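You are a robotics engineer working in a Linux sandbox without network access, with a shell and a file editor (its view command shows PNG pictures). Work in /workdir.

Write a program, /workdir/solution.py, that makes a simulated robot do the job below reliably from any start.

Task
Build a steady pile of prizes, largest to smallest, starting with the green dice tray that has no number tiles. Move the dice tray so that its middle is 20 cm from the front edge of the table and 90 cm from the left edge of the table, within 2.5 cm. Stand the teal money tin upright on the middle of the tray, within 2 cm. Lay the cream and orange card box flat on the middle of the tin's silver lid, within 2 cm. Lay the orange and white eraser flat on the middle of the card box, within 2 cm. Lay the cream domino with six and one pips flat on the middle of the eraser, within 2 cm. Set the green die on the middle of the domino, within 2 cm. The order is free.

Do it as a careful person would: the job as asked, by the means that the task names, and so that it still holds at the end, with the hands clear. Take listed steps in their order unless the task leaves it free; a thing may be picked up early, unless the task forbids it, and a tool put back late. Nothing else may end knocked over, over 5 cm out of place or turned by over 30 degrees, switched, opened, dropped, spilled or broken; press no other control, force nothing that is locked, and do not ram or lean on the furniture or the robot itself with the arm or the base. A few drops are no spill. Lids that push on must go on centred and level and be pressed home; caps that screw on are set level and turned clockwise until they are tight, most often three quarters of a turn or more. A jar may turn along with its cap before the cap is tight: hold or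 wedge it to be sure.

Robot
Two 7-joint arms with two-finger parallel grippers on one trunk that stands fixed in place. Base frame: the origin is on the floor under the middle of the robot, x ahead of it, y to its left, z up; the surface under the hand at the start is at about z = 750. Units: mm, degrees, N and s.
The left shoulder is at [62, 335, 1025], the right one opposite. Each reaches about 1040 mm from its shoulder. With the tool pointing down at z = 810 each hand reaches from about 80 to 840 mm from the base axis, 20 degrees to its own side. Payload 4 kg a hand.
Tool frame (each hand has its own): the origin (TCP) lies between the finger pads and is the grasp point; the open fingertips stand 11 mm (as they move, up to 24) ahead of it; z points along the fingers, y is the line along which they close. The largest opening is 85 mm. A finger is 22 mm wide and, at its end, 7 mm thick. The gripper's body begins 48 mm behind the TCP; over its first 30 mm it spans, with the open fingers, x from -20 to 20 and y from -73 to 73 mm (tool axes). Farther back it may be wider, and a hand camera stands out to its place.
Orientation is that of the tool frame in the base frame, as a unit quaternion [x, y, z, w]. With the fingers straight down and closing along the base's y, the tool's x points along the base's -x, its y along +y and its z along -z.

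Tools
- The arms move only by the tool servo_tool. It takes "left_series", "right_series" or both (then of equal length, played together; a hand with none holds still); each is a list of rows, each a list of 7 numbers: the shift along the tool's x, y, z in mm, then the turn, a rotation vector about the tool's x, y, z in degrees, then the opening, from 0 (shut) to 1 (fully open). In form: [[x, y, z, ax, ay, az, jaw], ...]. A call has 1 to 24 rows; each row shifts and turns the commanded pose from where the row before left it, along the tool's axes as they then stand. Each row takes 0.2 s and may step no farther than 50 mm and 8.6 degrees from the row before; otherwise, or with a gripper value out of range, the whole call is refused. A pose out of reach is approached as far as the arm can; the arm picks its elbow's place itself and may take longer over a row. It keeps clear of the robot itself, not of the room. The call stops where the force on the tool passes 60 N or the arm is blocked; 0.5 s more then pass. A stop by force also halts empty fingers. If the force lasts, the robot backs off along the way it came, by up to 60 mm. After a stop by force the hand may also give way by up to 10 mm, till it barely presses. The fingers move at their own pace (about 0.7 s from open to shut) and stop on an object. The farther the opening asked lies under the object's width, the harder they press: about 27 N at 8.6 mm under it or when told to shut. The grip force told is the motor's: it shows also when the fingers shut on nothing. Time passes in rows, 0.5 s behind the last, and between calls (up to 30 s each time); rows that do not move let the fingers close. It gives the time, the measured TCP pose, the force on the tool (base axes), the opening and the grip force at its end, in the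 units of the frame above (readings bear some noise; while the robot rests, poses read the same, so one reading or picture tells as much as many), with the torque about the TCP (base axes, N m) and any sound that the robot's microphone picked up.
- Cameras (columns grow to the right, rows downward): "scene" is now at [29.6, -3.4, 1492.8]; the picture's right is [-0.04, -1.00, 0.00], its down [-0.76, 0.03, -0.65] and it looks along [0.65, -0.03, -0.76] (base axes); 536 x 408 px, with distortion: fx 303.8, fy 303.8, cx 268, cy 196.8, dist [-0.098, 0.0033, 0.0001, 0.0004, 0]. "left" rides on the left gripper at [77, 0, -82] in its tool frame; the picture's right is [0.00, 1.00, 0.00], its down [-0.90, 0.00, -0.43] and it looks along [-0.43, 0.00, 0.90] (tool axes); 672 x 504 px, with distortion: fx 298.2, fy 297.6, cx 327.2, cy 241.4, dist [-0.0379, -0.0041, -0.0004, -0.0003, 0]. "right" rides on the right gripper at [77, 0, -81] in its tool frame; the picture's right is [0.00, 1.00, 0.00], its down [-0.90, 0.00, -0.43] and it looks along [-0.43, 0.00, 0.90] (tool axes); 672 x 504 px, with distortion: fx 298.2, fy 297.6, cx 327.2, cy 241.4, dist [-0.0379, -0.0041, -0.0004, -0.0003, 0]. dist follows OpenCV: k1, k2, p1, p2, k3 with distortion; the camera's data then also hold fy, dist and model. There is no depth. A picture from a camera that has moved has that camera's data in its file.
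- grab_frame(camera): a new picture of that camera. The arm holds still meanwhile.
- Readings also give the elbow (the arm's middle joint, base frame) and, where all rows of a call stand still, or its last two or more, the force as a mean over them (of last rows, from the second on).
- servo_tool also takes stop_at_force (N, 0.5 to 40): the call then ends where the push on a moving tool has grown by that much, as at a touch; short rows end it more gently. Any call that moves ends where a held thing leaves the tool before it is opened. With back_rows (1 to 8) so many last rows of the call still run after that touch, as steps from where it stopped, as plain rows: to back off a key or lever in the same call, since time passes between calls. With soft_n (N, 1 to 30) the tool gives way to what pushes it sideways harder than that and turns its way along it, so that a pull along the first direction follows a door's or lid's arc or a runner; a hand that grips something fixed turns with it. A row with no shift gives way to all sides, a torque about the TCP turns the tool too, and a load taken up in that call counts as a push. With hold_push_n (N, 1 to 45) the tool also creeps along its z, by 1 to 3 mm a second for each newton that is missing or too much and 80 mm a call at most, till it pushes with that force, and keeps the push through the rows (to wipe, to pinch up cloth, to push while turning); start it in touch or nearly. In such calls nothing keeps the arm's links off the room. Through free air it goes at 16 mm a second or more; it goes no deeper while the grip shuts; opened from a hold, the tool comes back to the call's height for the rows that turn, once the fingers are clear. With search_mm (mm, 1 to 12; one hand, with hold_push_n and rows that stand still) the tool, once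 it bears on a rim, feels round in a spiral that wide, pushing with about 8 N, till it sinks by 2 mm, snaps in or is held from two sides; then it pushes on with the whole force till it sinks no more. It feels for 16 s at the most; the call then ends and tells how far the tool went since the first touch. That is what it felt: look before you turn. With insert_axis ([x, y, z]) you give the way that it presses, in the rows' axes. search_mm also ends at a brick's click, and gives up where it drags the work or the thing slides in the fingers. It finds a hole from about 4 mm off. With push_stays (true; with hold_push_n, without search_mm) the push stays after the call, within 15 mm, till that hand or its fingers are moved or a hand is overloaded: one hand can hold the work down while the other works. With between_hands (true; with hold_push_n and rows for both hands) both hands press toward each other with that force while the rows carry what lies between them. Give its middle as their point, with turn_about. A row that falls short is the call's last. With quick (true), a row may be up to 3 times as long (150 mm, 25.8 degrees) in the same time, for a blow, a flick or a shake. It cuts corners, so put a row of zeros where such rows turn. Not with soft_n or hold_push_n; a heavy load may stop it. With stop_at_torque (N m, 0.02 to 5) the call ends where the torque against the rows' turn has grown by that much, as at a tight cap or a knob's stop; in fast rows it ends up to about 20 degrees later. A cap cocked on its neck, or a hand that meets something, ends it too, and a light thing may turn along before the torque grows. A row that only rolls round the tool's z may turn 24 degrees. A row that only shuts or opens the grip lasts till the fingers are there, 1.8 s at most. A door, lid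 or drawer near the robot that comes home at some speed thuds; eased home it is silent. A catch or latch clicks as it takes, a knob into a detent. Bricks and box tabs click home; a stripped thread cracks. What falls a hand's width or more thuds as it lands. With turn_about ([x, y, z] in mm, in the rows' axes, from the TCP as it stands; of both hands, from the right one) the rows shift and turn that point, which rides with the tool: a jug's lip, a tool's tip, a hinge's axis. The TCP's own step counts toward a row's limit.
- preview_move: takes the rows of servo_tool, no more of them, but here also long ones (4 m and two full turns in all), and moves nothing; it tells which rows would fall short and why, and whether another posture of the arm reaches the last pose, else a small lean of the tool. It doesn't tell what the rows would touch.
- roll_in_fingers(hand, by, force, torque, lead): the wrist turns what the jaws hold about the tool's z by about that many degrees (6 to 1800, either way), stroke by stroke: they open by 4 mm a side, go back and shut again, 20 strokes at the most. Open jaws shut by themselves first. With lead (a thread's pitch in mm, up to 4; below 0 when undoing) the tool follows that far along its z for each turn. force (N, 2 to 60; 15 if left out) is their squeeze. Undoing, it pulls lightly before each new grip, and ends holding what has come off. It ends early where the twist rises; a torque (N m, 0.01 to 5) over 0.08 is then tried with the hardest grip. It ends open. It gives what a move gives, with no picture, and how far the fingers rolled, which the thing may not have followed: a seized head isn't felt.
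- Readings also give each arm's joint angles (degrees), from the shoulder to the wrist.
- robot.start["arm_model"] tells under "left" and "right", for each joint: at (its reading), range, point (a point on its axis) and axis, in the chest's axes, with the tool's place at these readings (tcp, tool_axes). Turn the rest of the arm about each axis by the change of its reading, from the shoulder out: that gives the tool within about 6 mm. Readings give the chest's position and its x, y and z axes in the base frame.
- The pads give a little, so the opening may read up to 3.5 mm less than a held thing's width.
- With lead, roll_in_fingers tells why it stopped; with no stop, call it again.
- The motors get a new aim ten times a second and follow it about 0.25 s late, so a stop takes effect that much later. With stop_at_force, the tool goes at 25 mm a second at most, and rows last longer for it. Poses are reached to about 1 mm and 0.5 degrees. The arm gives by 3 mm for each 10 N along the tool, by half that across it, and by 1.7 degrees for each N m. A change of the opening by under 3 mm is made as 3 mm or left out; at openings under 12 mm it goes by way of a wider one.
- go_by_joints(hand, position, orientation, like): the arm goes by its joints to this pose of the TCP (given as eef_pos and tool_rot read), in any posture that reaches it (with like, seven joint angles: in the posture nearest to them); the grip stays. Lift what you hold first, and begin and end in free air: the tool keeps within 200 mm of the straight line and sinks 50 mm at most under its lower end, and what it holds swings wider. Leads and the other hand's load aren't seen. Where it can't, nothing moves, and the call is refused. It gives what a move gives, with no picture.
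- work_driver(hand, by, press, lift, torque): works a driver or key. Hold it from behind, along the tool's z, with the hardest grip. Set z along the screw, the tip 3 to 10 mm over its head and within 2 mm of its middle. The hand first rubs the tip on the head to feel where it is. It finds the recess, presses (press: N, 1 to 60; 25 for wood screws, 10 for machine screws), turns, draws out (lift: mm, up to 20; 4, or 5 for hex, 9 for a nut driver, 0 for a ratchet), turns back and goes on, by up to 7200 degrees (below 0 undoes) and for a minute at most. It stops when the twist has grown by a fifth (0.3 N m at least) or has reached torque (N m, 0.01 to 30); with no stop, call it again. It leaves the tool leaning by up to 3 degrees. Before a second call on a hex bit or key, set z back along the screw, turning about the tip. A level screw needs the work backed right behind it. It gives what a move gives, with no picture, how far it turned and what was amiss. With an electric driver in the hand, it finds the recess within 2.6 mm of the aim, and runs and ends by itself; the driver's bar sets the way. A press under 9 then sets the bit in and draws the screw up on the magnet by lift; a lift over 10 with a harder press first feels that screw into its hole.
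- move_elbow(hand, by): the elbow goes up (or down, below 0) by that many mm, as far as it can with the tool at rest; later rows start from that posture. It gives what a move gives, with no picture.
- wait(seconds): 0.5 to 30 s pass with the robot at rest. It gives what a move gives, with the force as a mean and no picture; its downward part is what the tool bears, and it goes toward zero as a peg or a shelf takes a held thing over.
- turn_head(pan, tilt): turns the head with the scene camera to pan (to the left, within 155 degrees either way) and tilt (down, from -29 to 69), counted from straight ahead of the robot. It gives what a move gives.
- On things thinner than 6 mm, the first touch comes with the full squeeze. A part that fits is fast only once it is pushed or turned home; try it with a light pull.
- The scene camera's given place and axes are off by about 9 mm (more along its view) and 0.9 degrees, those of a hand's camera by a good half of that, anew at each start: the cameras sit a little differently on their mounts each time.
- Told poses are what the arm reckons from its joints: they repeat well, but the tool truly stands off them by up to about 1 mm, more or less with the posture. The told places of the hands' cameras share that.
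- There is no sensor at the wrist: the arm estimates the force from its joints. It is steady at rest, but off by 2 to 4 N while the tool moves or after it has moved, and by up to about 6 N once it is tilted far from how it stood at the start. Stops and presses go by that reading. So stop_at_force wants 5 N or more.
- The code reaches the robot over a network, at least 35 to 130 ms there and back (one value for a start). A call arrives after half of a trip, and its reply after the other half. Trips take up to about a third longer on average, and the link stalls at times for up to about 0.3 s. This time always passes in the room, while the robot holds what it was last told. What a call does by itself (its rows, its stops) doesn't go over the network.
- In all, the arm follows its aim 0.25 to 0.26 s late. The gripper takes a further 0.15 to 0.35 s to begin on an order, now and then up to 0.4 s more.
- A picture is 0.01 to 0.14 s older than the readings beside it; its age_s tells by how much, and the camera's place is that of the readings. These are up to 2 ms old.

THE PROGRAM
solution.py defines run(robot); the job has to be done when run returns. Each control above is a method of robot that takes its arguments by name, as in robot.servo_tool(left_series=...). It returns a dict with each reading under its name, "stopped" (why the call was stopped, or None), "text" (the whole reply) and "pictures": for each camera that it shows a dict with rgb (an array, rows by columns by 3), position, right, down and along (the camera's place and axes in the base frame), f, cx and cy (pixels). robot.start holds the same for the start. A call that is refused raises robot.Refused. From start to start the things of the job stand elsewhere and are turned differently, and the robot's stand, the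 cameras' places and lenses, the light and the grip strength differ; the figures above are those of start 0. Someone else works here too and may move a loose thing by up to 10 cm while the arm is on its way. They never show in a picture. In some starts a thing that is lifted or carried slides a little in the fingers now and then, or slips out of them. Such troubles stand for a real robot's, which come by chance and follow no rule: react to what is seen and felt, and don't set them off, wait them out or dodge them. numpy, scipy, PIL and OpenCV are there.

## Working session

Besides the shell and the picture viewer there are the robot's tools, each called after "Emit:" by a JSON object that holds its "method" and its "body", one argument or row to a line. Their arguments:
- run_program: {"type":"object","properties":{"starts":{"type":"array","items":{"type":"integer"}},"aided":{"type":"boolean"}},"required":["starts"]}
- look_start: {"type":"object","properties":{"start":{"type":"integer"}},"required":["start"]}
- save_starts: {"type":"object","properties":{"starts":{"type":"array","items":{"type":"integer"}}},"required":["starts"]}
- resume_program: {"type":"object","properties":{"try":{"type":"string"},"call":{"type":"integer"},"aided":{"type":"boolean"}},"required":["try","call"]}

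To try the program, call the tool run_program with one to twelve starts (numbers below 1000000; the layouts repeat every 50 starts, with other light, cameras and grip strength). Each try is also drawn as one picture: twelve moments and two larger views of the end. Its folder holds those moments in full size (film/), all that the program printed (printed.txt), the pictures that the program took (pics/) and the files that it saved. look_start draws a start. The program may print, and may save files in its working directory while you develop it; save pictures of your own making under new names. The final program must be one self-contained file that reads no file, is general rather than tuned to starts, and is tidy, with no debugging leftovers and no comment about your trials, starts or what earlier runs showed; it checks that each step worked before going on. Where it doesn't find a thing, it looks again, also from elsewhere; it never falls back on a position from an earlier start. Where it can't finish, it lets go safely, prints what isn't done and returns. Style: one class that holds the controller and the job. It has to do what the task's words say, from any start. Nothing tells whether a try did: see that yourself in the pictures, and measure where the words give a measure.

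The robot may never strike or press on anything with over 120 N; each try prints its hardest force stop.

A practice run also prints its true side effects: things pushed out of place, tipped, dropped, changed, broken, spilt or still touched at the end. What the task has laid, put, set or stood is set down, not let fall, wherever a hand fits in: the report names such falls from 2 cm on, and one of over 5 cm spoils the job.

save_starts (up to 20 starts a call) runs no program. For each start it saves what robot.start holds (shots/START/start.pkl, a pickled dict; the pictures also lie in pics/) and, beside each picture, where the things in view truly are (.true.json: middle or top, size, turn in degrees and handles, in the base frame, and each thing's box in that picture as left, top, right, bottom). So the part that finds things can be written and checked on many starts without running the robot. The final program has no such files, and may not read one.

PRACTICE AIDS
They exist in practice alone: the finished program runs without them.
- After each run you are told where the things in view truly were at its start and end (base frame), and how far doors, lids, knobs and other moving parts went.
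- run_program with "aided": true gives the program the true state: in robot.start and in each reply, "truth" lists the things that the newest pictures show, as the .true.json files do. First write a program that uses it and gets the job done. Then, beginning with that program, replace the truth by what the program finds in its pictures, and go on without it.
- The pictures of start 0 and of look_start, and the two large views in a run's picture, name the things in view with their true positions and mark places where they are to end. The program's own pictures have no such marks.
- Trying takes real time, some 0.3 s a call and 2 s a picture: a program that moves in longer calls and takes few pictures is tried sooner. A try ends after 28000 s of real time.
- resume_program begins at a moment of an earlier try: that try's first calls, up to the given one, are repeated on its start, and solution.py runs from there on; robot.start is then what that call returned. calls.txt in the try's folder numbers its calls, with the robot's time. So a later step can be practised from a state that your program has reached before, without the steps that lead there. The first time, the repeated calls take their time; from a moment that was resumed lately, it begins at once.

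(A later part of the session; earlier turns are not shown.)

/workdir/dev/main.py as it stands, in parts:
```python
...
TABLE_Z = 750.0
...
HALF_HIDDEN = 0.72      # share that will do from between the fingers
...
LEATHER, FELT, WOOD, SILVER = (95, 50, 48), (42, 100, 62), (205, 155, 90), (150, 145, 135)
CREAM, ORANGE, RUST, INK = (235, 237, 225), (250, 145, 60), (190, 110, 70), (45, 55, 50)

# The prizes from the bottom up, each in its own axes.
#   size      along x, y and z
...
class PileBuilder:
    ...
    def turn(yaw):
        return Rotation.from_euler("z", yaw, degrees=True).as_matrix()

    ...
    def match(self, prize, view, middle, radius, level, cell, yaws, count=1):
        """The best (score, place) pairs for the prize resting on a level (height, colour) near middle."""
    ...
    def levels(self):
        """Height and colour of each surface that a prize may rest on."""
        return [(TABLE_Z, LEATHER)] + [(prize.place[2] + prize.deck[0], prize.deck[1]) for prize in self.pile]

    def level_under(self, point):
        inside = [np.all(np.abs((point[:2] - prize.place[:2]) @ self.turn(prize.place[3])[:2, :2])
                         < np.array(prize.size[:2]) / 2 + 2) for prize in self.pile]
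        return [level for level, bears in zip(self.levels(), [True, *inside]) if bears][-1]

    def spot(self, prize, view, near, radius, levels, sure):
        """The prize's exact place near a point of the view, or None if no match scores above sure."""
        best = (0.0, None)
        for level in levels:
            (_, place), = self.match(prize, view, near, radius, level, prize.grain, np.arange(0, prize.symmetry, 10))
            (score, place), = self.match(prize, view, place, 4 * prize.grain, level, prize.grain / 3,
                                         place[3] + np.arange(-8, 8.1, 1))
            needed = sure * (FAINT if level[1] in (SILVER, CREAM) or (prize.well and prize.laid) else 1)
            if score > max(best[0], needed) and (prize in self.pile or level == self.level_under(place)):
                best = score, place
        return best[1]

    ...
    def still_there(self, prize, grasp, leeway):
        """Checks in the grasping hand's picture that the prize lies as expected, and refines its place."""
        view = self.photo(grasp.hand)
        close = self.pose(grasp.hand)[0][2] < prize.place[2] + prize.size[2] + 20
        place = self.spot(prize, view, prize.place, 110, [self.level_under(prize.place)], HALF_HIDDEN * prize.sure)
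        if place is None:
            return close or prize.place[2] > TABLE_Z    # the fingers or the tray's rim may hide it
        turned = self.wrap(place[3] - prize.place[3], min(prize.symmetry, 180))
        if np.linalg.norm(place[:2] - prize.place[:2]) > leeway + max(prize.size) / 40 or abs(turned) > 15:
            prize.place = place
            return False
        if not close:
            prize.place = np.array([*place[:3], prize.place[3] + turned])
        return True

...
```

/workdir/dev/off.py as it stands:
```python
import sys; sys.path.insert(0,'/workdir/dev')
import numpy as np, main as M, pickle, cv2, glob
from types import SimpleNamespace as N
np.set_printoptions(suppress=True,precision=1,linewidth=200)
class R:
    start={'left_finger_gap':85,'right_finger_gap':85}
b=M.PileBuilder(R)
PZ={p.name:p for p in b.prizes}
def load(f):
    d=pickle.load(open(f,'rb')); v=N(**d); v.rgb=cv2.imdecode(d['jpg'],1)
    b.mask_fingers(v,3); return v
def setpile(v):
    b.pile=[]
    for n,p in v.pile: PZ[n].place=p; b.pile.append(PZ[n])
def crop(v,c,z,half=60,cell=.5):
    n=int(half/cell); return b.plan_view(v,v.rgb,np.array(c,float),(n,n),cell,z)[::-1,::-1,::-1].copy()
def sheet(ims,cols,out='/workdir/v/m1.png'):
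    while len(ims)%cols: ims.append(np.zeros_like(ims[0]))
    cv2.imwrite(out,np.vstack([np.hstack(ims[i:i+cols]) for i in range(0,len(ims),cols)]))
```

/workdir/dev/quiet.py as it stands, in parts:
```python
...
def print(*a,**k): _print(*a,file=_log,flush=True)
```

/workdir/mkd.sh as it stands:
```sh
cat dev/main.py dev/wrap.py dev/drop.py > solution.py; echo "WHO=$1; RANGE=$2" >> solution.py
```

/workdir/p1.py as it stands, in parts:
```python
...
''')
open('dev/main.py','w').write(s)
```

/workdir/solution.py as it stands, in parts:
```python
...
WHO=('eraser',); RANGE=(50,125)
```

Emit:
{"method": "run_program", "body": {
  "starts": [201,204,205,208,212,215,218,221],
  "aided": true
}}

```text
start 201: the program ran to its end; ended at 636 s after 328 calls; force stops 0; side effects: none; picture: runs/027_start201/film.png
truly, at the start (base frame, mm): dice tray middle [496.0, 367.0, 769.0], turned -90.0 degrees; table front top [565.0, 50.0, 750.0], turned -90.0 degrees; money tin middle [645.0, -242.0, 793.0], turned -90.0 degrees; dice tray top [496.0, 367.0, 756.0], turned -92.0 degrees; card box middle [717.0, -380.0, 760.0], turned -90.0 degrees; money tin lid middle [645.0, -242.0, 835.0], turned -90.0 degrees; eraser middle [953.0, 148.0, 756.0], turned -90.0 degrees; domino middle [968.0, 268.0, 754.0], turned -90.0 degrees; green die middle [841.0, -250.0, 758.0], turned -99.0 degrees; card box tongue middle [667.0, -380.0, 769.0], turned to -7.1 degrees (shut 0.0, open 95.0)
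truly, at the end (base frame, mm): dice tray middle [616.0, 50.0, 769.0], turned -90.0 degrees; table front top [565.0, 50.0, 750.0], turned -90.0 degrees; money tin middle [616.0, 52.0, 799.0], turned -90.0 degrees; dice tray top [616.0, 50.0, 756.0], turned -92.0 degrees; card box middle [617.0, 50.0, 857.0], turned -90.0 degrees; money tin lid middle [616.0, 52.0, 841.0], turned -90.0 degrees; eraser middle [618.0, 49.0, 872.0], turned -90.0 degrees; domino middle [618.0, 51.0, 882.0], turned -91.0 degrees; green die middle [617.0, 51.0, 894.0], turned -92.0 degrees; dice tower middle [630.0, -610.0, 865.0], turned -90.0 degrees
truly, parts that move: card box tongue turns from 0 (shut) to 95 (open) degrees: -7.1 at the start, -7.1 to -5.8 on the way, -5.8 at the end; dice cage turns from 0 (shut) to 180 (open) degrees: 0 at the start, 0 to 0 on the way, 0 at the end; paper drawer slides from 0 (shut) to 300 (open) mm: 0 at the start, 0 to 0 on the way, 0 at the end; card box flap turns from 0 (shut) to 90 (open) degrees: 38.8 at the start, 38.8 to 39.3 on the way, 39.3 at the end; dice drawer slides from 0 (shut) to 300 (open) mm: 0 at the start, 0 to 0 on the way, 0 at the end; folded card leaf turns from -50 (shut) to 120 (open) degrees: 0.6 at the start, 0.6 to 0.6 on the way, 0.6 at the end; card box left tab turns from 90 (shut) to 95 (open) degrees: 80 at the start, 80 to 80 on the way, 80 at the end
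The pile is built.
slide eraser; via eraser; DROP eraser 98 at [53. 82. 12.] tilt 0; transferfail eraser; via eraser; pickfail eraser

start 204: the program ran to its end; ended at 766 s after 428 calls; force stops 0; side effects: eraser was dropped, not set down; picture: runs/027_start204/film.png
truly, at the start (base frame, mm): dice tray middle [536.0, 350.0, 769.0], turned -90.0 degrees; table front top [515.0, 0.0, 750.0], turned -90.0 degrees; money tin middle [426.0, -206.0, 793.0], turned -90.0 degrees; dice tray top [536.0, 350.0, 756.0], turned -92.0 degrees; card box middle [793.0, -410.0, 760.0], turned -90.0 degrees; money tin lid middle [426.0, -206.0, 835.0], turned -90.0 degrees; eraser middle [939.0, 157.0, 756.0], turned -90.0 degrees; domino middle [729.0, 325.0, 754.0], turned -90.0 degrees; green die middle [696.0, -163.0, 758.0], turned 85.0 degrees
truly, at the end (base frame, mm): dice tray middle [568.0, 2.0, 769.0], turned -90.0 degrees; table front top [515.0, 0.0, 750.0], turned -90.0 degrees; money tin middle [569.0, 4.0, 799.0], turned -90.0 degrees; dice tray top [568.0, 2.0, 756.0], turned -92.0 degrees; card box middle [569.0, 6.0, 857.0], turned -90.0 degrees; money tin lid middle [569.0, 4.0, 841.0], turned -90.0 degrees; eraser middle [657.0, 40.0, 794.0], turned -88.0 degrees; domino middle [729.0, 325.0, 754.0], turned -90.0 degrees; green die middle [696.0, -163.0, 758.0], turned 85.0 degrees; dice tower middle [580.0, -660.0, 865.0], turned -90.0 degrees
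truly, parts that move: card box tongue turns from 0 (shut) to 95 (open) degrees: -7.1 at the start, -7.1 to -6.3 on the way, -6.3 at the end; card box flap turns from 0 (shut) to 90 (open) degrees: 38.8 at the start, 38.8 to 39.1 on the way, 39.1 at the end; card box left tab turns from 90 (shut) to 95 (open) degrees: 80 at the start, 80 to 80 on the way, 80 at the end; dice cage turns from 0 (shut) to 180 (open) degrees: 0 at the start, 0 to 0 on the way, 0 at the end; dice drawer slides from 0 (shut) to 300 (open) mm: 0 at the start, 0 to 0 on the way, 0 at the end; number nine tile turns from 0 (shut) to 118 (open) degrees: -0 at the start, -0 to -0 on the way, -0 at the end; number eight tile turns from 0 (shut) to 118 (open) degrees: -0 at the start, -0 to -0 on the way, -0 at the end; folded card leaf turns from -50 (shut) to 120 (open) degrees: 0.6 at the start, 0.6 to 0.6 on the way, 0.6 at the end
Stopped: the eraser could not be set in its place. Not piled up: eraser, domino, green die.
heard:thud; DROP eraser 97 at [89. 37. 44.] tilt 0; transferfail eraser; miss eraser v33; m; m; pickfail eraser; miss eraser v38; m; m; pickfail eraser; miss eraser v43; m; m; pickfail eraser; miss eraser v48; m; m; pickfail eraser; miss eraser v53; m; slide eraser; miss eraser v57; m; m; m; pickfail eraser; miss eraser v63; m; slide eraser; miss eraser v67; m; m; slide eraser; miss eraser v72; m; m; noslide eraser; miss eraser v77; pickfail eraser; miss eraser v78; m; noslide eraser; miss eraser v82; pickfail eraser; miss eraser v83; m; noslide eraser; miss eraser v87; pickfail eraser; miss eraser v88; m

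start 205: the program ran to its end; ended at 522 s after 285 calls; force stops 0; side effects: none; picture: runs/027_start205/film.png
truly, at the start (base frame, mm): dice tray middle [442.0, 478.0, 769.0], turned -90.0 degrees; table front top [465.0, 50.0, 750.0], turned -90.0 degrees; money tin middle [385.0, -233.0, 793.0], turned -90.0 degrees; dice tray top [442.0, 478.0, 756.0], turned -92.0 degrees; card box middle [597.0, -273.0, 760.0], turned -90.0 degrees; money tin lid middle [385.0, -233.0, 835.0], turned -90.0 degrees; eraser middle [792.0, -63.0, 756.0], turned -90.0 degrees; domino middle [924.0, 191.0, 754.0], turned -90.0 degrees; green die middle [669.0, -152.0, 758.0], turned 45.0 degrees; card box tongue middle [546.0, -273.0, 769.0], turned to -7.1 degrees (shut 0.0, open 95.0); card box left tab middle [551.0, -245.0, 760.0], turned to 80.0 degrees (shut 90.0, open 95.0); dice tower middle [530.0, -610.0, 865.0], turned -90.0 degrees
truly, at the end (base frame, mm): dice tray middle [518.0, 57.0, 769.0], turned -90.0 degrees; table front top [465.0, 50.0, 750.0], turned -90.0 degrees; money tin middle [520.0, 58.0, 799.0], turned -90.0 degrees; dice tray top [518.0, 57.0, 756.0], turned -92.0 degrees; card box middle [519.0, 57.0, 857.0], turned -90.0 degrees; money tin lid middle [520.0, 58.0, 841.0], turned -90.0 degrees; eraser middle [518.0, 55.0, 872.0], turned -89.0 degrees; domino middle [519.0, 56.0, 882.0], turned -89.0 degrees; green die middle [518.0, 56.0, 894.0], turned 1.0 degrees; dice tower middle [530.0, -610.0, 865.0], turned -90.0 degrees; score pad middle [450.0, -762.0, 754.0], turned -93.0 degrees
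truly, parts that move: card box tongue turns from 0 (shut) to 95 (open) degrees: -7.1 at the start, -7.1 to -6.2 on the way, -6.2 at the end; card box left tab turns from 90 (shut) to 95 (open) degrees: 80 at the start, 80 to 80 on the way, 80 at the end; card box flap turns from 0 (shut) to 90 (open) degrees: 38.8 at the start, 38.8 to 39.2 on the way, 39.2 at the end; dice cage turns from 0 (shut) to 180 (open) degrees: 0 at the start, 0 to 0 on the way, 0 at the end; folded card leaf turns from -50 (shut) to 120 (open) degrees: 0.6 at the start, 0.6 to 0.6 on the way, 0.6 at the end; number nine tile turns from 0 (shut) to 118 (open) degrees: -0 at the start, -0 to -0 on the way, -0 at the end; dice drawer slides from 0 (shut) to 300 (open) mm: 0 at the start, 0 to 0 on the way, 0 at the end; paper drawer slides from 0 (shut) to 300 (open) mm: 0 at the start, 0 to 0 on the way, 0 at the end
The pile is built.
heard:thud; DROP eraser 97 at [ 57. -61.  12.] tilt 180; transferfail eraser; miss dice tray v33; via eraser; pickfail domino

start 208: the program ran to its end; ended at 648 s after 344 calls; force stops 0; side effects: none; picture: runs/027_start208/film.png
truly, at the start (base frame, mm): dice tray middle [550.0, 421.0, 769.0], turned -90.0 degrees; table front top [515.0, 50.0, 750.0], turned -90.0 degrees; money tin middle [457.0, -179.0, 793.0], turned -90.0 degrees; dice tray top [550.0, 421.0, 756.0], turned -92.0 degrees; card box middle [731.0, -151.0, 760.0], turned -90.0 degrees; money tin lid middle [457.0, -179.0, 835.0], turned -90.0 degrees; eraser middle [817.0, -37.0, 756.0], turned -90.0 degrees; domino middle [819.0, 248.0, 754.0], turned -90.0 degrees; green die middle [916.0, -199.0, 758.0], turned -19.0 degrees; card box tongue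 middle [681.0, -151.0, 769.0], turned to -7.1 degrees (shut 0.0, open 95.0); card box left tab middle [685.0, -123.0, 760.0], turned to 80.0 degrees (shut 90.0, open 95.0); folded card leaf middle [851.0, 203.0, 764.0], turned to 0.6 degrees (shut -50.0, open 120.0); black sketch pen middle [859.0, 231.0, 755.0], turned 77.0 degrees; pen cap middle [850.0, 174.0, 756.0], turned 77.0 degrees; folded card middle [858.0, 201.0, 750.0], turned -104.0 degrees
truly, at the end (base frame, mm): dice tray middle [569.0, 50.0, 769.0], turned -90.0 degrees; table front top [515.0, 50.0, 750.0], turned -90.0 degrees; money tin middle [564.0, 48.0, 799.0], turned -96.0 degrees; dice tray top [569.0, 50.0, 756.0], turned -92.0 degrees; card box middle [563.0, 48.0, 857.0], turned -96.0 degrees; money tin lid middle [564.0, 48.0, 841.0], turned -96.0 degrees; eraser middle [563.0, 49.0, 872.0], turned -94.0 degrees; domino middle [563.0, 50.0, 882.0], turned -95.0 degrees; green die middle [562.0, 50.0, 894.0], turned -5.0 degrees; dice tower middle [580.0, -610.0, 865.0], turned -90.0 degrees
truly, parts that move: card box tongue turns from 0 (shut) to 95 (open) degrees: -7.1 at the start, -7.1 to -4.9 on the way, -4.9 at the end; card box left tab turns from 90 (shut) to 95 (open) degrees: 80 at the start, 80 to 80 on the way, 80 at the end; folded card leaf turns from -50 (shut) to 120 (open) degrees: 0.6 at the start, 0.6 to 0.6 on the way, 0.6 at the end; dice cage turns from 0 (shut) to 180 (open) degrees: 0 at the start, 0 to 0 on the way, 0 at the end; card box right tab turns from 90 (shut) to 95 (open) degrees: 80 at the start, 80 to 80 on the way, 80 at the end; card box flap turns from 0 (shut) to 90 (open) degrees: 38.8 at the start, 38.8 to 40.7 on the way, 40.7 at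 the end; number nine tile turns from 0 (shut) to 118 (open) degrees: -0 at the start, -0 to -0 on the way, -0 at the end; dice drawer slides from 0 (shut) to 300 (open) mm: 0 at the start, 0 to 0 on the way, 0 at the end
The pile is built.
heard:thud; DROP eraser 55 at [ 63. -10.  12.] tilt 180; transferfail eraser; slide eraser; via eraser; miss eraser v36; off card box; off card box; via card box

start 212: the program ran to its end; ended at 716 s after 391 calls; force stops 0; side effects: none; picture: runs/027_start212/film.png
truly, at the start (base frame, mm): dice tray middle [545.0, 172.0, 769.0], turned -90.0 degrees; table front top [465.0, -50.0, 750.0], turned -90.0 degrees; money tin middle [400.0, -420.0, 793.0], turned -90.0 degrees; dice tray top [545.0, 172.0, 756.0], turned -92.0 degrees; card box middle [605.0, -298.0, 760.0], turned -90.0 degrees; money tin lid middle [400.0, -420.0, 835.0], turned -90.0 degrees; eraser middle [662.0, -223.0, 756.0], turned -90.0 degrees; domino middle [800.0, 241.0, 754.0], turned -90.0 degrees; green die middle [782.0, -409.0, 758.0], turned 29.0 degrees; card box tongue middle [554.0, -298.0, 769.0], turned to -7.1 degrees (shut 0.0, open 95.0); card box flap middle [553.0, -298.0, 758.0], turned to 38.8 degrees (shut 0.0, open 90.0); card box left tab middle [559.0, -270.0, 760.0], turned to 80.0 degrees (shut 90.0, open 95.0); dice tower middle [530.0, -710.0, 865.0], turned -90.0 degrees
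truly, at the end (base frame, mm): dice tray middle [517.0, -47.0, 769.0], turned -90.0 degrees; table front top [465.0, -50.0, 750.0], turned -90.0 degrees; money tin middle [519.0, -45.0, 799.0], turned -90.0 degrees; dice tray top [517.0, -47.0, 756.0], turned -92.0 degrees; card box middle [521.0, -44.0, 857.0], turned -90.0 degrees; money tin lid middle [519.0, -45.0, 841.0], turned -90.0 degrees; eraser middle [521.0, -43.0, 872.0], turned -89.0 degrees; domino middle [521.0, -43.0, 882.0], turned -90.0 degrees; green die middle [522.0, -43.0, 894.0], turned 0.0 degrees; dice tower middle [530.0, -710.0, 865.0], turned -90.0 degrees; white die middle [600.0, 650.0, 758.0], turned -78.0 degrees
truly, parts that move: card box tongue turns from 0 (shut) to 95 (open) degrees: -7.1 at the start, -7.1 to -4.9 on the way, -4.9 at the end; card box flap turns from 0 (shut) to 90 (open) degrees: 38.8 at the start, 38.8 to 39.5 on the way, 39.5 at the end; card box left tab turns from 90 (shut) to 95 (open) degrees: 80 at the start, 80 to 80 on the way, 80 at the end; dice cage turns from 0 (shut) to 180 (open) degrees: 0 at the start, 0 to 0 on the way, 0 at the end; number nine tile turns from 0 (shut) to 118 (open) degrees: -0 at the start, -0 to -0 on the way, -0 at the end; number eight tile turns from 0 (shut) to 118 (open) degrees: -0 at the start, -0 to -0 on the way, -0 at the end; number seven tile turns from 0 (shut) to 118 (open) degrees: -0 at the start, -0 to -0 on the way, -0 at the end; folded card leaf turns from -50 (shut) to 120 (open) degrees: 0.6 at the start, 0.6 to 0.6 on the way, 0.6 at the end
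The pile is built.
DROP eraser 103 at [ 64. -76.  12.] tilt 0; transferfail eraser; via eraser; pickfail eraser; miss eraser v37; m; m; m; m; UPSET eraser v41 True; aside card box; via card box; aside eraser; slide eraser; via eraser

start 215: the program ran to its end; ended at 485 s after 261 calls; force stops 0; side effects: none; picture: runs/027_start215/film.png
truly, at the start (base frame, mm): dice tray middle [581.0, 341.0, 769.0], turned -90.0 degrees; table front top [515.0, 50.0, 750.0], turned -90.0 degrees; money tin middle [648.0, -174.0, 793.0], turned -90.0 degrees; dice tray top [581.0, 341.0, 756.0], turned -92.0 degrees; card box middle [754.0, -134.0, 760.0], turned -90.0 degrees; money tin lid middle [648.0, -174.0, 835.0], turned -90.0 degrees; eraser middle [790.0, 131.0, 756.0], turned -90.0 degrees; domino middle [774.0, 309.0, 754.0], turned -90.0 degrees; green die middle [823.0, -3.0, 758.0], turned -22.0 degrees; card box tongue middle [704.0, -134.0, 769.0], turned to -7.1 degrees (shut 0.0, open 95.0); card box left tab middle [708.0, -106.0, 760.0], turned to 80.0 degrees (shut 90.0, open 95.0)
truly, at the end (base frame, mm): dice tray middle [567.0, 49.0, 769.0], turned -90.0 degrees; table front top [515.0, 50.0, 750.0], turned -90.0 degrees; money tin middle [567.0, 50.0, 799.0], turned -90.0 degrees; dice tray top [567.0, 49.0, 756.0], turned -92.0 degrees; card box middle [567.0, 50.0, 857.0], turned -89.0 degrees; money tin lid middle [567.0, 50.0, 841.0], turned -90.0 degrees; eraser middle [568.0, 50.0, 872.0], turned -89.0 degrees; domino middle [568.0, 52.0, 882.0], turned -88.0 degrees; green die middle [569.0, 53.0, 894.0], turned 2.0 degrees; dice tower middle [580.0, -610.0, 865.0], turned -90.0 degrees
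truly, parts that move: card box tongue turns from 0 (shut) to 95 (open) degrees: -7.1 at the start, -7.1 to -6.1 on the way, -6.1 at the end; card box left tab turns from 90 (shut) to 95 (open) degrees: 80 at the start, 80 to 80 on the way, 80 at the end; dice cage turns from 0 (shut) to 180 (open) degrees: 0 at the start, 0 to 0 on the way, 0 at the end; paper drawer slides from 0 (shut) to 300 (open) mm: 0 at the start, 0 to 0 on the way, 0 at the end; card box flap turns from 0 (shut) to 90 (open) degrees: 38.8 at the start, 38.8 to 39.6 on the way, 39.6 at the end; folded card leaf turns from -50 (shut) to 120 (open) degrees: 0.6 at the start, 0.6 to 0.6 on the way, 0.6 at the end; number nine tile turns from 0 (shut) to 118 (open) degrees: -0 at the start, -0 to -0 on the way, -0 at the end; dice drawer slides from 0 (shut) to 300 (open) mm: 0 at the start, 0 to 0 on the way, 0 at the end
The pile is built.
heard:thud; DROP eraser 66 at [66. 26. 12.] tilt 0; transferfail eraser; via eraser

start 218: the program ran to its end; ended at 502 s after 265 calls; force stops 0; side effects: none; picture: runs/027_start218/film.png
truly, at the start (base frame, mm): dice tray middle [628.0, 431.0, 769.0], turned -90.0 degrees; table front top [515.0, 0.0, 750.0], turned -90.0 degrees; money tin middle [529.0, -365.0, 793.0], turned -90.0 degrees; dice tray top [628.0, 431.0, 756.0], turned -92.0 degrees; card box middle [648.0, -384.0, 760.0], turned -90.0 degrees; money tin lid middle [529.0, -365.0, 835.0], turned -90.0 degrees; eraser middle [827.0, -107.0, 756.0], turned -90.0 degrees; domino middle [970.0, 224.0, 754.0], turned -90.0 degrees; green die middle [837.0, -239.0, 758.0], turned 56.0 degrees; card box tongue middle [597.0, -384.0, 769.0], turned to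 -7.1 degrees (shut 0.0, open 95.0); card box left tab middle [602.0, -356.0, 760.0], turned to 80.0 degrees (shut 90.0, open 95.0); card box flap middle [596.0, -384.0, 758.0], turned to 38.8 degrees (shut 0.0, open 90.0); folded card leaf middle [851.0, 153.0, 764.0], turned to 0.6 degrees (shut -50.0, open 120.0); pen cap middle [850.0, 124.0, 756.0], turned 77.0 degrees; black sketch pen middle [859.0, 181.0, 755.0], turned 77.0 degrees; folded card middle [858.0, 151.0, 750.0], turned -104.0 degrees
truly, at the end (base frame, mm): dice tray middle [568.0, -3.0, 769.0], turned -90.0 degrees; table front top [515.0, 0.0, 750.0], turned -90.0 degrees; money tin middle [569.0, -4.0, 799.0], turned -90.0 degrees; dice tray top [568.0, -3.0, 756.0], turned -92.0 degrees; card box middle [569.0, -4.0, 857.0], turned -90.0 degrees; money tin lid middle [569.0, -4.0, 841.0], turned -90.0 degrees; eraser middle [566.0, -5.0, 872.0], turned 90.0 degrees; domino middle [567.0, -6.0, 882.0], turned -90.0 degrees; green die middle [569.0, -6.0, 894.0], turned 90.0 degrees; dice tower middle [580.0, -660.0, 865.0], turned -90.0 degrees
truly, parts that move: card box tongue turns from 0 (shut) to 95 (open) degrees: -7.1 at the start, -7.1 to -6.1 on the way, -6.1 at the end; card box left tab turns from 90 (shut) to 95 (open) degrees: 80 at the start, 80 to 80 on the way, 80 at the end; card box flap turns from 0 (shut) to 90 (open) degrees: 38.8 at the start, 38.8 to 39.3 on the way, 39.3 at the end; folded card leaf turns from -50 (shut) to 120 (open) degrees: 0.6 at the start, 0.6 to 0.6 on the way, 0.6 at the end; dice cage turns from 0 (shut) to 180 (open) degrees: 0 at the start, 0 to 0 on the way, 0 at the end; number nine tile turns from 0 (shut) to 118 (open) degrees: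 -0 at the start, -0 to -0 on the way, -0 at the end; number eight tile turns from 0 (shut) to 118 (open) degrees: -0 at the start, -0 to -0 on the way, -0 at the end; dice drawer slides from 0 (shut) to 300 (open) mm: 0 at the start, 0 to 0 on the way, 0 at the end
The pile is built.
heard:thud; DROP eraser 71 at [ 64. -27.  12.] tilt 0; transferfail eraser; via eraser

start 221: the program ran to its end; ended at 645 s after 310 calls; force stops 0; side effects: none; picture: runs/027_start221/film.png
truly, at the start (base frame, mm): dice tray middle [575.0, 429.0, 769.0], turned -90.0 degrees; table front top [465.0, 50.0, 750.0], turned -90.0 degrees; money tin middle [575.0, -303.0, 793.0], turned -90.0 degrees; dice tray top [575.0, 429.0, 756.0], turned -92.0 degrees; card box middle [858.0, -254.0, 760.0], turned -90.0 degrees; money tin lid middle [575.0, -303.0, 835.0], turned -90.0 degrees; eraser middle [930.0, -28.0, 756.0], turned -90.0 degrees; domino middle [822.0, 364.0, 754.0], turned -90.0 degrees; green die middle [862.0, -8.0, 758.0], turned 24.0 degrees; card box tongue middle [807.0, -254.0, 769.0], turned to -7.1 degrees (shut 0.0, open 95.0); card box left tab middle [812.0, -226.0, 760.0], turned to 80.0 degrees (shut 90.0, open 95.0); card box flap middle [806.0, -254.0, 758.0], turned to 38.8 degrees (shut 0.0, open 90.0); folded card leaf middle [801.0, 203.0, 764.0], turned to 0.6 degrees (shut -50.0, open 120.0); pen cap middle [800.0, 174.0, 756.0], turned 77.0 degrees; black sketch pen middle [809.0, 231.0, 755.0], turned 77.0 degrees; folded card middle [808.0, 201.0, 750.0], turned -104.0 degrees
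truly, at the end (base frame, mm): dice tray middle [517.0, 49.0, 769.0], turned -90.0 degrees; table front top [465.0, 50.0, 750.0], turned -90.0 degrees; money tin middle [517.0, 49.0, 799.0], turned -90.0 degrees; dice tray top [517.0, 49.0, 756.0], turned -92.0 degrees; card box middle [516.0, 48.0, 857.0], turned -91.0 degrees; money tin lid middle [517.0, 49.0, 841.0], turned -90.0 degrees; eraser middle [516.0, 44.0, 872.0], turned -91.0 degrees; domino middle [517.0, 44.0, 882.0], turned -91.0 degrees; green die middle [515.0, 45.0, 894.0], turned -2.0 degrees; dice tower middle [530.0, -610.0, 865.0], turned -90.0 degrees; score pad middle [450.0, -762.0, 754.0], turned -93.0 degrees
truly, parts that move: card box tongue turns from 0 (shut) to 95 (open) degrees: -7.1 at the start, -7.1 to -5.6 on the way, -5.6 at the end; card box left tab turns from 90 (shut) to 95 (open) degrees: 80 at the start, 80 to 80 on the way, 80 at the end; card box flap turns from 0 (shut) to 90 (open) degrees: 38.8 at the start, 38.8 to 39.5 on the way, 39.5 at the end; folded card leaf turns from -50 (shut) to 120 (open) degrees: 0.6 at the start, 0.6 to 0.6 on the way, 0.6 at the end; dice cage turns from 0 (shut) to 180 (open) degrees: 0 at the start, 0 to 0 on the way, 0 at the end; number nine tile turns from 0 (shut) to 118 (open) degrees: -0 at the start, -0 to -0 on the way, -0 at the end; dice drawer slides from 0 (shut) to 300 (open) mm: 0 at the start, 0 to 0 on the way, 0 at the end; paper drawer slides from 0 (shut) to 300 (open) mm: 0 at the start, 0 to 0 on the way, 0 at the end
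The pile is built.
slide eraser; heard:thud; DROP eraser 57 at [ 69. -18.  12.] tilt 180; transferfail eraser; slide eraser; via eraser
```

```bash
cd /workdir && cat > t36.py <<'E'
import sys,time,itertools; sys.path.insert(0,'dev')
from off import *
C=[('027_start204',33,'eraser'),('025_start223',28,'card box'),('025_start220',31,'card box'),('025_start217',28,'card box'),('025_start217',166,'green die'),('025_start200',28,'card box'),('025_start214',83,'card box'),('025_start220',110,'domino'),('027_start212',37,'eraser'),('027_start208',33,'eraser'),('027_start215',33,'eraser'),('027_start205',33,'eraser')]
for r,n0,name in C:
  for n in range(n0,n0+3):
    v=load(f'runs/{r}/v{n:03d}.pkl'); t=v.T.get(name)
    if not t: continue
    setpile(v); p=PZ[name]; out=[]
    for lev in [(750,M.LEATHER),(756,M.FELT),(788,M.LEATHER),(788,(90,85,60))]:
        (_,pl),=b.match(p,v,np.array(t['centre']),100,lev,p.grain,np.arange(0,p.symmetry,10))
        (sc,pl),=b.match(p,v,pl,4*p.grain,lev,p.grain/3,pl[3]+np.arange(-8,8.1,1))
        out.append(f"{lev[0]}:{sc:.2f} {np.round(pl[:2]-t['centre'][:2]).astype(int)}")
    print(r,n,name,'z',t['centre'][2],'tilt',t['tilt'],' | '.join(out))
E
timeout 550 python3 t36.py
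```

```text
027_start204 33 eraser z 794.0 tilt 0 750:0.78 [4 2] | 756:0.72 [-1  2] | 788:0.81 [3 3] | 788:0.88 [1 3]
027_start204 34 eraser z 794.0 tilt 0 750:0.69 [-6  1] | 756:0.67 [-11   1] | 788:0.73 [5 3] | 788:0.81 [4 3]
027_start204 35 eraser z 794.0 tilt 0 750:0.80 [17  2] | 756:0.70 [11  3] | 788:0.84 [3 3] | 788:0.89 [2 3]
025_start223 28 card box z 798.0 tilt 0 750:0.59 [ 7 -5] | 756:0.44 [6 4] | 788:0.71 [ 1 -1] | 788:0.76 [1 0]
025_start223 29 card box z 798.0 tilt 0 750:0.58 [-6 -5] | 756:0.47 [-5  5] | 788:0.67 [ 1 -1] | 788:0.74 [1 0]
025_start223 30 card box z 798.0 tilt 0 750:0.56 [20 -5] | 756:0.41 [18  4] | 788:0.68 [ 1 -1] | 788:0.72 [1 0]
025_start220 31 card box z 798.0 tilt 0 750:0.57 [ 6 -7] | 756:0.41 [-3 -2] | 788:0.77 [ 0 -2] | 788:0.79 [ 0 -2]
025_start220 32 card box z 798.0 tilt 0 750:0.55 [-8 -7] | 756:0.41 [-6  2] | 788:0.72 [ 0 -2] | 788:0.74 [ 0 -2]
025_start220 33 card box z 798.0 tilt 0 750:0.57 [19 -7] | 756:0.38 [ 8 -2] | 788:0.79 [ 0 -2] | 788:0.80 [ 0 -2]
025_start217 28 card box z 798.0 tilt 0 750:0.59 [ 9 -2] | 756:0.40 [-1  1] | 788:0.79 [2 0] | 788:0.79 [2 0]
025_start217 29 card box z 798.0 tilt 0 750:0.58 [-4 -2] | 756:0.40 [-3  5] | 788:0.74 [2 0] | 788:0.76 [2 0]
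025_start217 30 card box z 798.0 tilt 0 750:0.55 [22 -2] | 756:0.40 [18  4] | 788:0.78 [2 0] | 788:0.79 [2 0]
025_start217 166 green die z 796.0 tilt 0 750:0.24 [-19   6] | 756:0.33 [-22   3] | 788:0.29 [-1  0] | 788:0.47 [-1  0]
025_start217 167 green die z 796.0 tilt 0 750:0.28 [2 0] | 756:0.23 [-4  0] | 788:0.29 [0 0] | 788:0.50 [0 0]
025_start217 168 green die z 796.0 tilt 0 750:0.22 [-12   2] | 756:0.25 [-14  -1] | 788:0.23 [-1  1] | 788:0.42 [-2  0]
025_start200 28 card box z 789.0 tilt 52 750:0.36 [  0 -17] | 756:0.28 [-44  55] | 788:0.32 [39 -1] | 788:0.34 [4 1]
025_start200 29 card box z 789.0 tilt 52 750:0.54 [-86  69] | 756:0.42 [-81  68] | 788:0.54 [-60  67] | 788:0.57 [-60  66]
025_start200 30 card box z 789.0 tilt 52 750:0.33 [31 69] | 756:0.30 [28 68] | 788:0.33 [11 65] | 788:0.37 [11 69]
025_start214 83 card box z 784.0 tilt 144 750:0.39 [28 -1] | 756:0.32 [28  2] | 788:0.36 [24 -2] | 788:0.39 [24 -2]
025_start214 84 card box z 784.0 tilt 144 750:0.37 [-4  2] | 756:0.42 [-2  3] | 788:0.30 [28 -2] | 788:0.35 [28 -2]
025_start214 85 card box z 784.0 tilt 144 750:0.44 [36  2] | 756:0.39 [-16   3] | 788:0.38 [19  2] | 788:0.42 [19  4]
025_start220 110 domino z 781.0 tilt 72 750:0.25 [14 12] | 756:0.31 [-90 -62] | 788:0.25 [12  4] | 788:0.31 [-79 -62]
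025_start220 111 domino z 781.0 tilt 72 750:0.28 [-62 -77] | 756:0.25 [-4 -8] | 788:0.24 [  0 -10] | 788:0.31 [-48 -74]
025_start220 112 domino z 781.0 tilt 72 750:0.35 [28  8] | 756:0.31 [-99 -99] | 788:0.35 [9 1] | 788:0.37 [8 0]
027_start212 37 eraser z 762.0 tilt 0 750:0.76 [1 1] | 756:0.76 [0 1] | 788:0.61 [0 1] | 788:0.74 [0 1]
027_start212 38 eraser z 762.0 tilt 0 750:0.71 [-1  1] | 756:0.73 [-1  1] | 788:0.58 [11  1] | 788:0.70 [11  1]
027_start212 39 eraser z 762.0 tilt 0 750:0.76 [3 1] | 756:0.76 [0 1] | 788:0.64 [-10   1] | 788:0.75 [-10   1]
027_start208 33 eraser z 762.0 tilt 180 750:0.74 [-1  1] | 756:0.81 [-1  1] | 788:0.61 [-1  0] | 788:0.76 [-1  0]
027_start208 34 eraser z 762.0 tilt 180 750:0.72 [-1  1] | 756:0.87 [0 1] | 788:0.58 [ 1 -2] | 788:0.74 [ 1 -2]
027_start208 35 eraser z 762.0 tilt 180 750:0.71 [-1  0] | 756:0.83 [0 1] | 788:0.60 [1 6] | 788:0.76 [1 6]
027_start215 33 eraser z 762.0 tilt 0 750:0.74 [-1  1] | 756:0.88 [-1  1] | 788:0.61 [-1  1] | 788:0.76 [-1  1]
027_start215 34 eraser z 762.0 tilt 0 750:0.73 [-3  1] | 756:0.80 [-2  1] | 788:0.51 [14  1] | 788:0.64 [14  1]
027_start215 35 eraser z 762.0 tilt 0 750:0.70 [-6  1] | 756:0.77 [-1  1] | 788:0.51 [-76  39] | 788:0.55 [-79  40]
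027_start205 33 eraser z 762.0 tilt 180 750:0.74 [ 1 -2] | 756:0.79 [ 1 -1] | 788:0.61 [5 1] | 788:0.76 [5 1]
027_start205 34 eraser z 762.0 tilt 180 750:0.74 [2 1] | 756:0.81 [1 1] | 788:0.56 [2 2] | 788:0.71 [2 2]
027_start205 35 eraser z 762.0 tilt 180 750:0.77 [2 0] | 756:0.85 [2 0] | 788:0.66 [-67  79] | 788:0.70 [-67  80]
```

```bash
cd /workdir && python3 - <<'E'
s=open('dev/main.py').read()
def rep(a,b):
    global s
    assert s.count(a)==1,a
    s=s.replace(a,b)
rep("""CREAM, ORANGE, RUST, INK = (235, 237, 225), (250, 145, 60), (190, 110, 70), (45, 55, 50)
""","""CREAM, ORANGE, RUST, INK = (235, 237, 225), (250, 145, 60), (190, 110, 70), (45, 55, 50)
RIM = (TABLE_Z + 38, (90, 85, 60))      # the tray's rim, where a fallen prize may stay: height and mean colour
""")
rep("""        return [(TABLE_Z, LEATHER)] + [(prize.place[2] + prize.deck[0], prize.deck[1]) for prize in self.pile]

    def level_under(self, point):
        inside = [np.all(np.abs((point[:2] - prize.place[:2]) @ self.turn(prize.place[3])[:2, :2])
                         < np.array(prize.size[:2]) / 2 + 2) for prize in self.pile]
        return [level for level, bears in zip(self.levels(), [True, *inside]) if bears][-1]
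""","""        return [(TABLE_Z, LEATHER), *((prize.place[2] + prize.deck[0], prize.deck[1]) for prize in self.pile), RIM]

    def inset(self, prize, point):
        \"\"\"How far inside the prize's outline the point lies.\"\"\"
        offset = (point[:2] - prize.place[:2]) @ self.turn(prize.place[3])[:2, :2]
        return np.min(np.array(prize.size[:2]) / 2 - np.abs(offset))

    def level_under(self, point):
        inside = [self.inset(prize, point) > -2 for prize in self.pile]
        return [level for level, bears in zip(self.levels(), [True, *inside]) if bears][-1]

    def bears(self, level, point):
        return -6 < self.inset(self.pile[0], point) < 14 if level == RIM else level == self.level_under(point)
""")
rep("(prize in self.pile or level == self.level_under(place))","(prize in self.pile or self.bears(level, place))")
rep("""        place = self.spot(prize, view, prize.place, 110, [self.level_under(prize.place)], HALF_HIDDEN * prize.sure)
""","""        level = min(self.levels(), key=lambda level: abs(level[0] - prize.place[2]))
        place = self.spot(prize, view, prize.place, 110, [level], HALF_HIDDEN * prize.sure)
""")
open('dev/main.py','w').write(s)
E
grep -n "levels()" dev/main.py; grep -E "^(upset|slide|aside|grasp|DROP|transfer|pick|lies|spot)" runs/027_start208/log.txt | sed -e "s/'size'.*'yaw'/../" -e 's/array//g' -e 's/  */ /g'| cut -c1-200 | sed -n '/DROP/,$p' | head -30
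```

```text
640:        return [level for level, bears in zip(self.levels(), [True, *inside]) if bears][-1]
708:        level = self.levels()[0]
743:        place = self.spot(prize, view, guess, 140, self.levels()[:None if close else 1], prize.sure)
755:        place = self.spot(tray, view, tray.place, 110, self.levels()[:1], tray.sure)
950:        level = min(self.levels(), key=lambda level: abs(level[0] - prize.place[2]))
DROP eraser 55 {'name': 'eraser', 'centre': [629.0, 41.0, 762.0], ..: -76.0, 'tilt': 180, 'foot_top_z': [756.0, 768.0]}
transfer eraser False
spot eraser v 33 [628.2 41.9 756. 12. ] [(0.74, 750), (0.82, 756), (0.53, 846), (0.58, 866)] err [-0.8 0.9 -2. ] ([629.0, 41.0, 762.0], 180)
spot dice tray v 33 [568.7 51. 750. 0. ] [(0.7, 750)] err [-0.3 0. 0. ] ([569.0, 51.0, 769.0], 0)
slide eraser 338.0 ('right', 105, 50, 1, ([628.2, 41.9, 756. , 12. ]), ([611.2, -10.4, 756. , 12. ]))
spot eraser v 34 [628.9 41.2 756. 14. ] [(0.88, 756)] err [-0.1 0.2 0. ] ([629.0, 41.0, 762.0], 180)
spot eraser v 35 [612.9 -10.1 756. 4. ] [(0.71, 750), (0.84, 756), (0.49, 846), (0.54, 866)] err [-0.1 0.9 -2. ] ([613.0, -11.0, 762.0], 180)
spot dice tray v 35 [568.7 51. 750. 0. ] [(0.68, 750)] err [-0.3 1. 0. ] ([569.0, 50.0, 769.0], 0)
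grasp eraser right (0, -10, 90, 22) yaw 90 tilt 5 gap 46 cost 49 risk 0 [612.9 -10.1 756. 4. ] [ 625. -187.5 750. 0. ]
spot eraser v 36 None [(0.56, 756)] err None ([613.0, -11.0, 762.0], 180)
spot eraser v 37 None [(0.53, 756)] err None ([613.0, -11.0, 762.0], 180)
spot eraser v 38 None [(0.43, 756)] err None ([613.0, -11.0, 762.0], 180)
pick eraser True
transfer eraser True
spot eraser v 39 [ 623.7 -186.8 750. 0. ] [(0.92, 750), (0.66, 756), (0.47, 846), (0.42, 866)] err [-1.3 0.2 0. ] ([625.0, -187.0, 756.0], 180)
lies eraser False [ 57.5 -240.8 -116. ]
spot card box v 40 [551.2 50.7 846. 353. ] [(0.39, 750), (0.44, 756), (0.68, 846)] err [-1.8 0.7 0. ] ([553.0, 50.0, 857.0], 0)
spot dice tray v 40 [567.3 51. 750. 0. ] [(0.8, 750)] err [-1.7 1. 0. ] ([569.0, 50.0, 769.0], 0)
lies card box False [-15. -4.2 0. ]
spot card box v 41 [552. 50.7 846. 353. ] [(0.39, 750), (0.45, 756), (0.68, 846)] err [-1. 0.7 0. ] ([553.0, 50.0, 857.0], 0)
spot dice tray v 41 [568.7 51. 750. 0. ] [(0.8, 750)] err [-0.3 1. 0. ] ([569.0, 50.0, 769.0], 0)
lies card box False [-14.2 -4.2 0. ]
grasp card box left (0, 0, 0, 68) yaw 0 tilt 0 gap 85.0 cost 26 risk 0 [552. 50.7 846. 353. ] [642.5 317.5 750. 360. ]
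spot card box v 42 [552. 51.5 846. 353. ] [(0.62, 846)] err [-1. 1.5 0. ] ([553.0, 50.0, 857.0], 0)
spot card box v 43 [552. 51.5 846. 353. ] [(0.64, 846)] err [-1. 1.5 0. ] ([553.0, 50.0, 857.0], 0)
spot card box v 44 [552. 51.5 846. 353. ] [(0.66, 846)] err [-1. 1.5 0. ] ([553.0, 50.0, 857.0], 0)
pick card box True
transfer card box True
spot card box v 45 [643.3 318.3 750. 0. ] [(0.85, 750), (0.51, 756), (0.29, 846)] err [-1.7 0.3 0. ] ([645.0, 318.0, 760.0], 0)
lies card box False [ 77.2 263.5 -96. ]
```

```bash
cd /workdir && sh mkd.sh "('domino',)" "(50,125)"; sed -i "s/^WHO=.*/WHO=('domino',); RANGE=(50,125)/" solution.py; cat >> solution.py <<'E'
_run=run
def run(robot):
    global WHO
    if abs(robot.start['left_eef_pos'][0]-float(SP))<0.01: WHO=('eraser',)
    _run(robot)
E
python3 - <<'E'
import re
t=open('/workdir/runs/027_start204/calls.txt').read()[:300]; print(t)
E
ls runs/027_start204 | head -8
```

```text
1 6.5 s go_by_joints
2 14.0 s go_by_joints
3 15.1 s wait
4 15.2 s grab_frame
5 17.5 s go_by_joints
6 18.5 s wait
7 18.6 s grab_frame
8 21.6 s go_by_joints
9 22.6 s wait
10 22.7 s grab_frame
11 25.1 s go_by_joints
12 26.2 s wait
13 26.2 s grab_frame
14 28.2 s go_by_joints
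15 29.2 s wait
16 29.3 s gra
calls.txt
film
film.png
h013.npz
h018.npz
h023.npz
h028.npz
h036.npz
```

```bash
cd /workdir && sh mkd.sh "('domino',)" "(50,125)"; tail -2 solution.py
```

```text
    print('; '.join(d.ev)[:1100])
WHO=('domino',); RANGE=(50,125)
```

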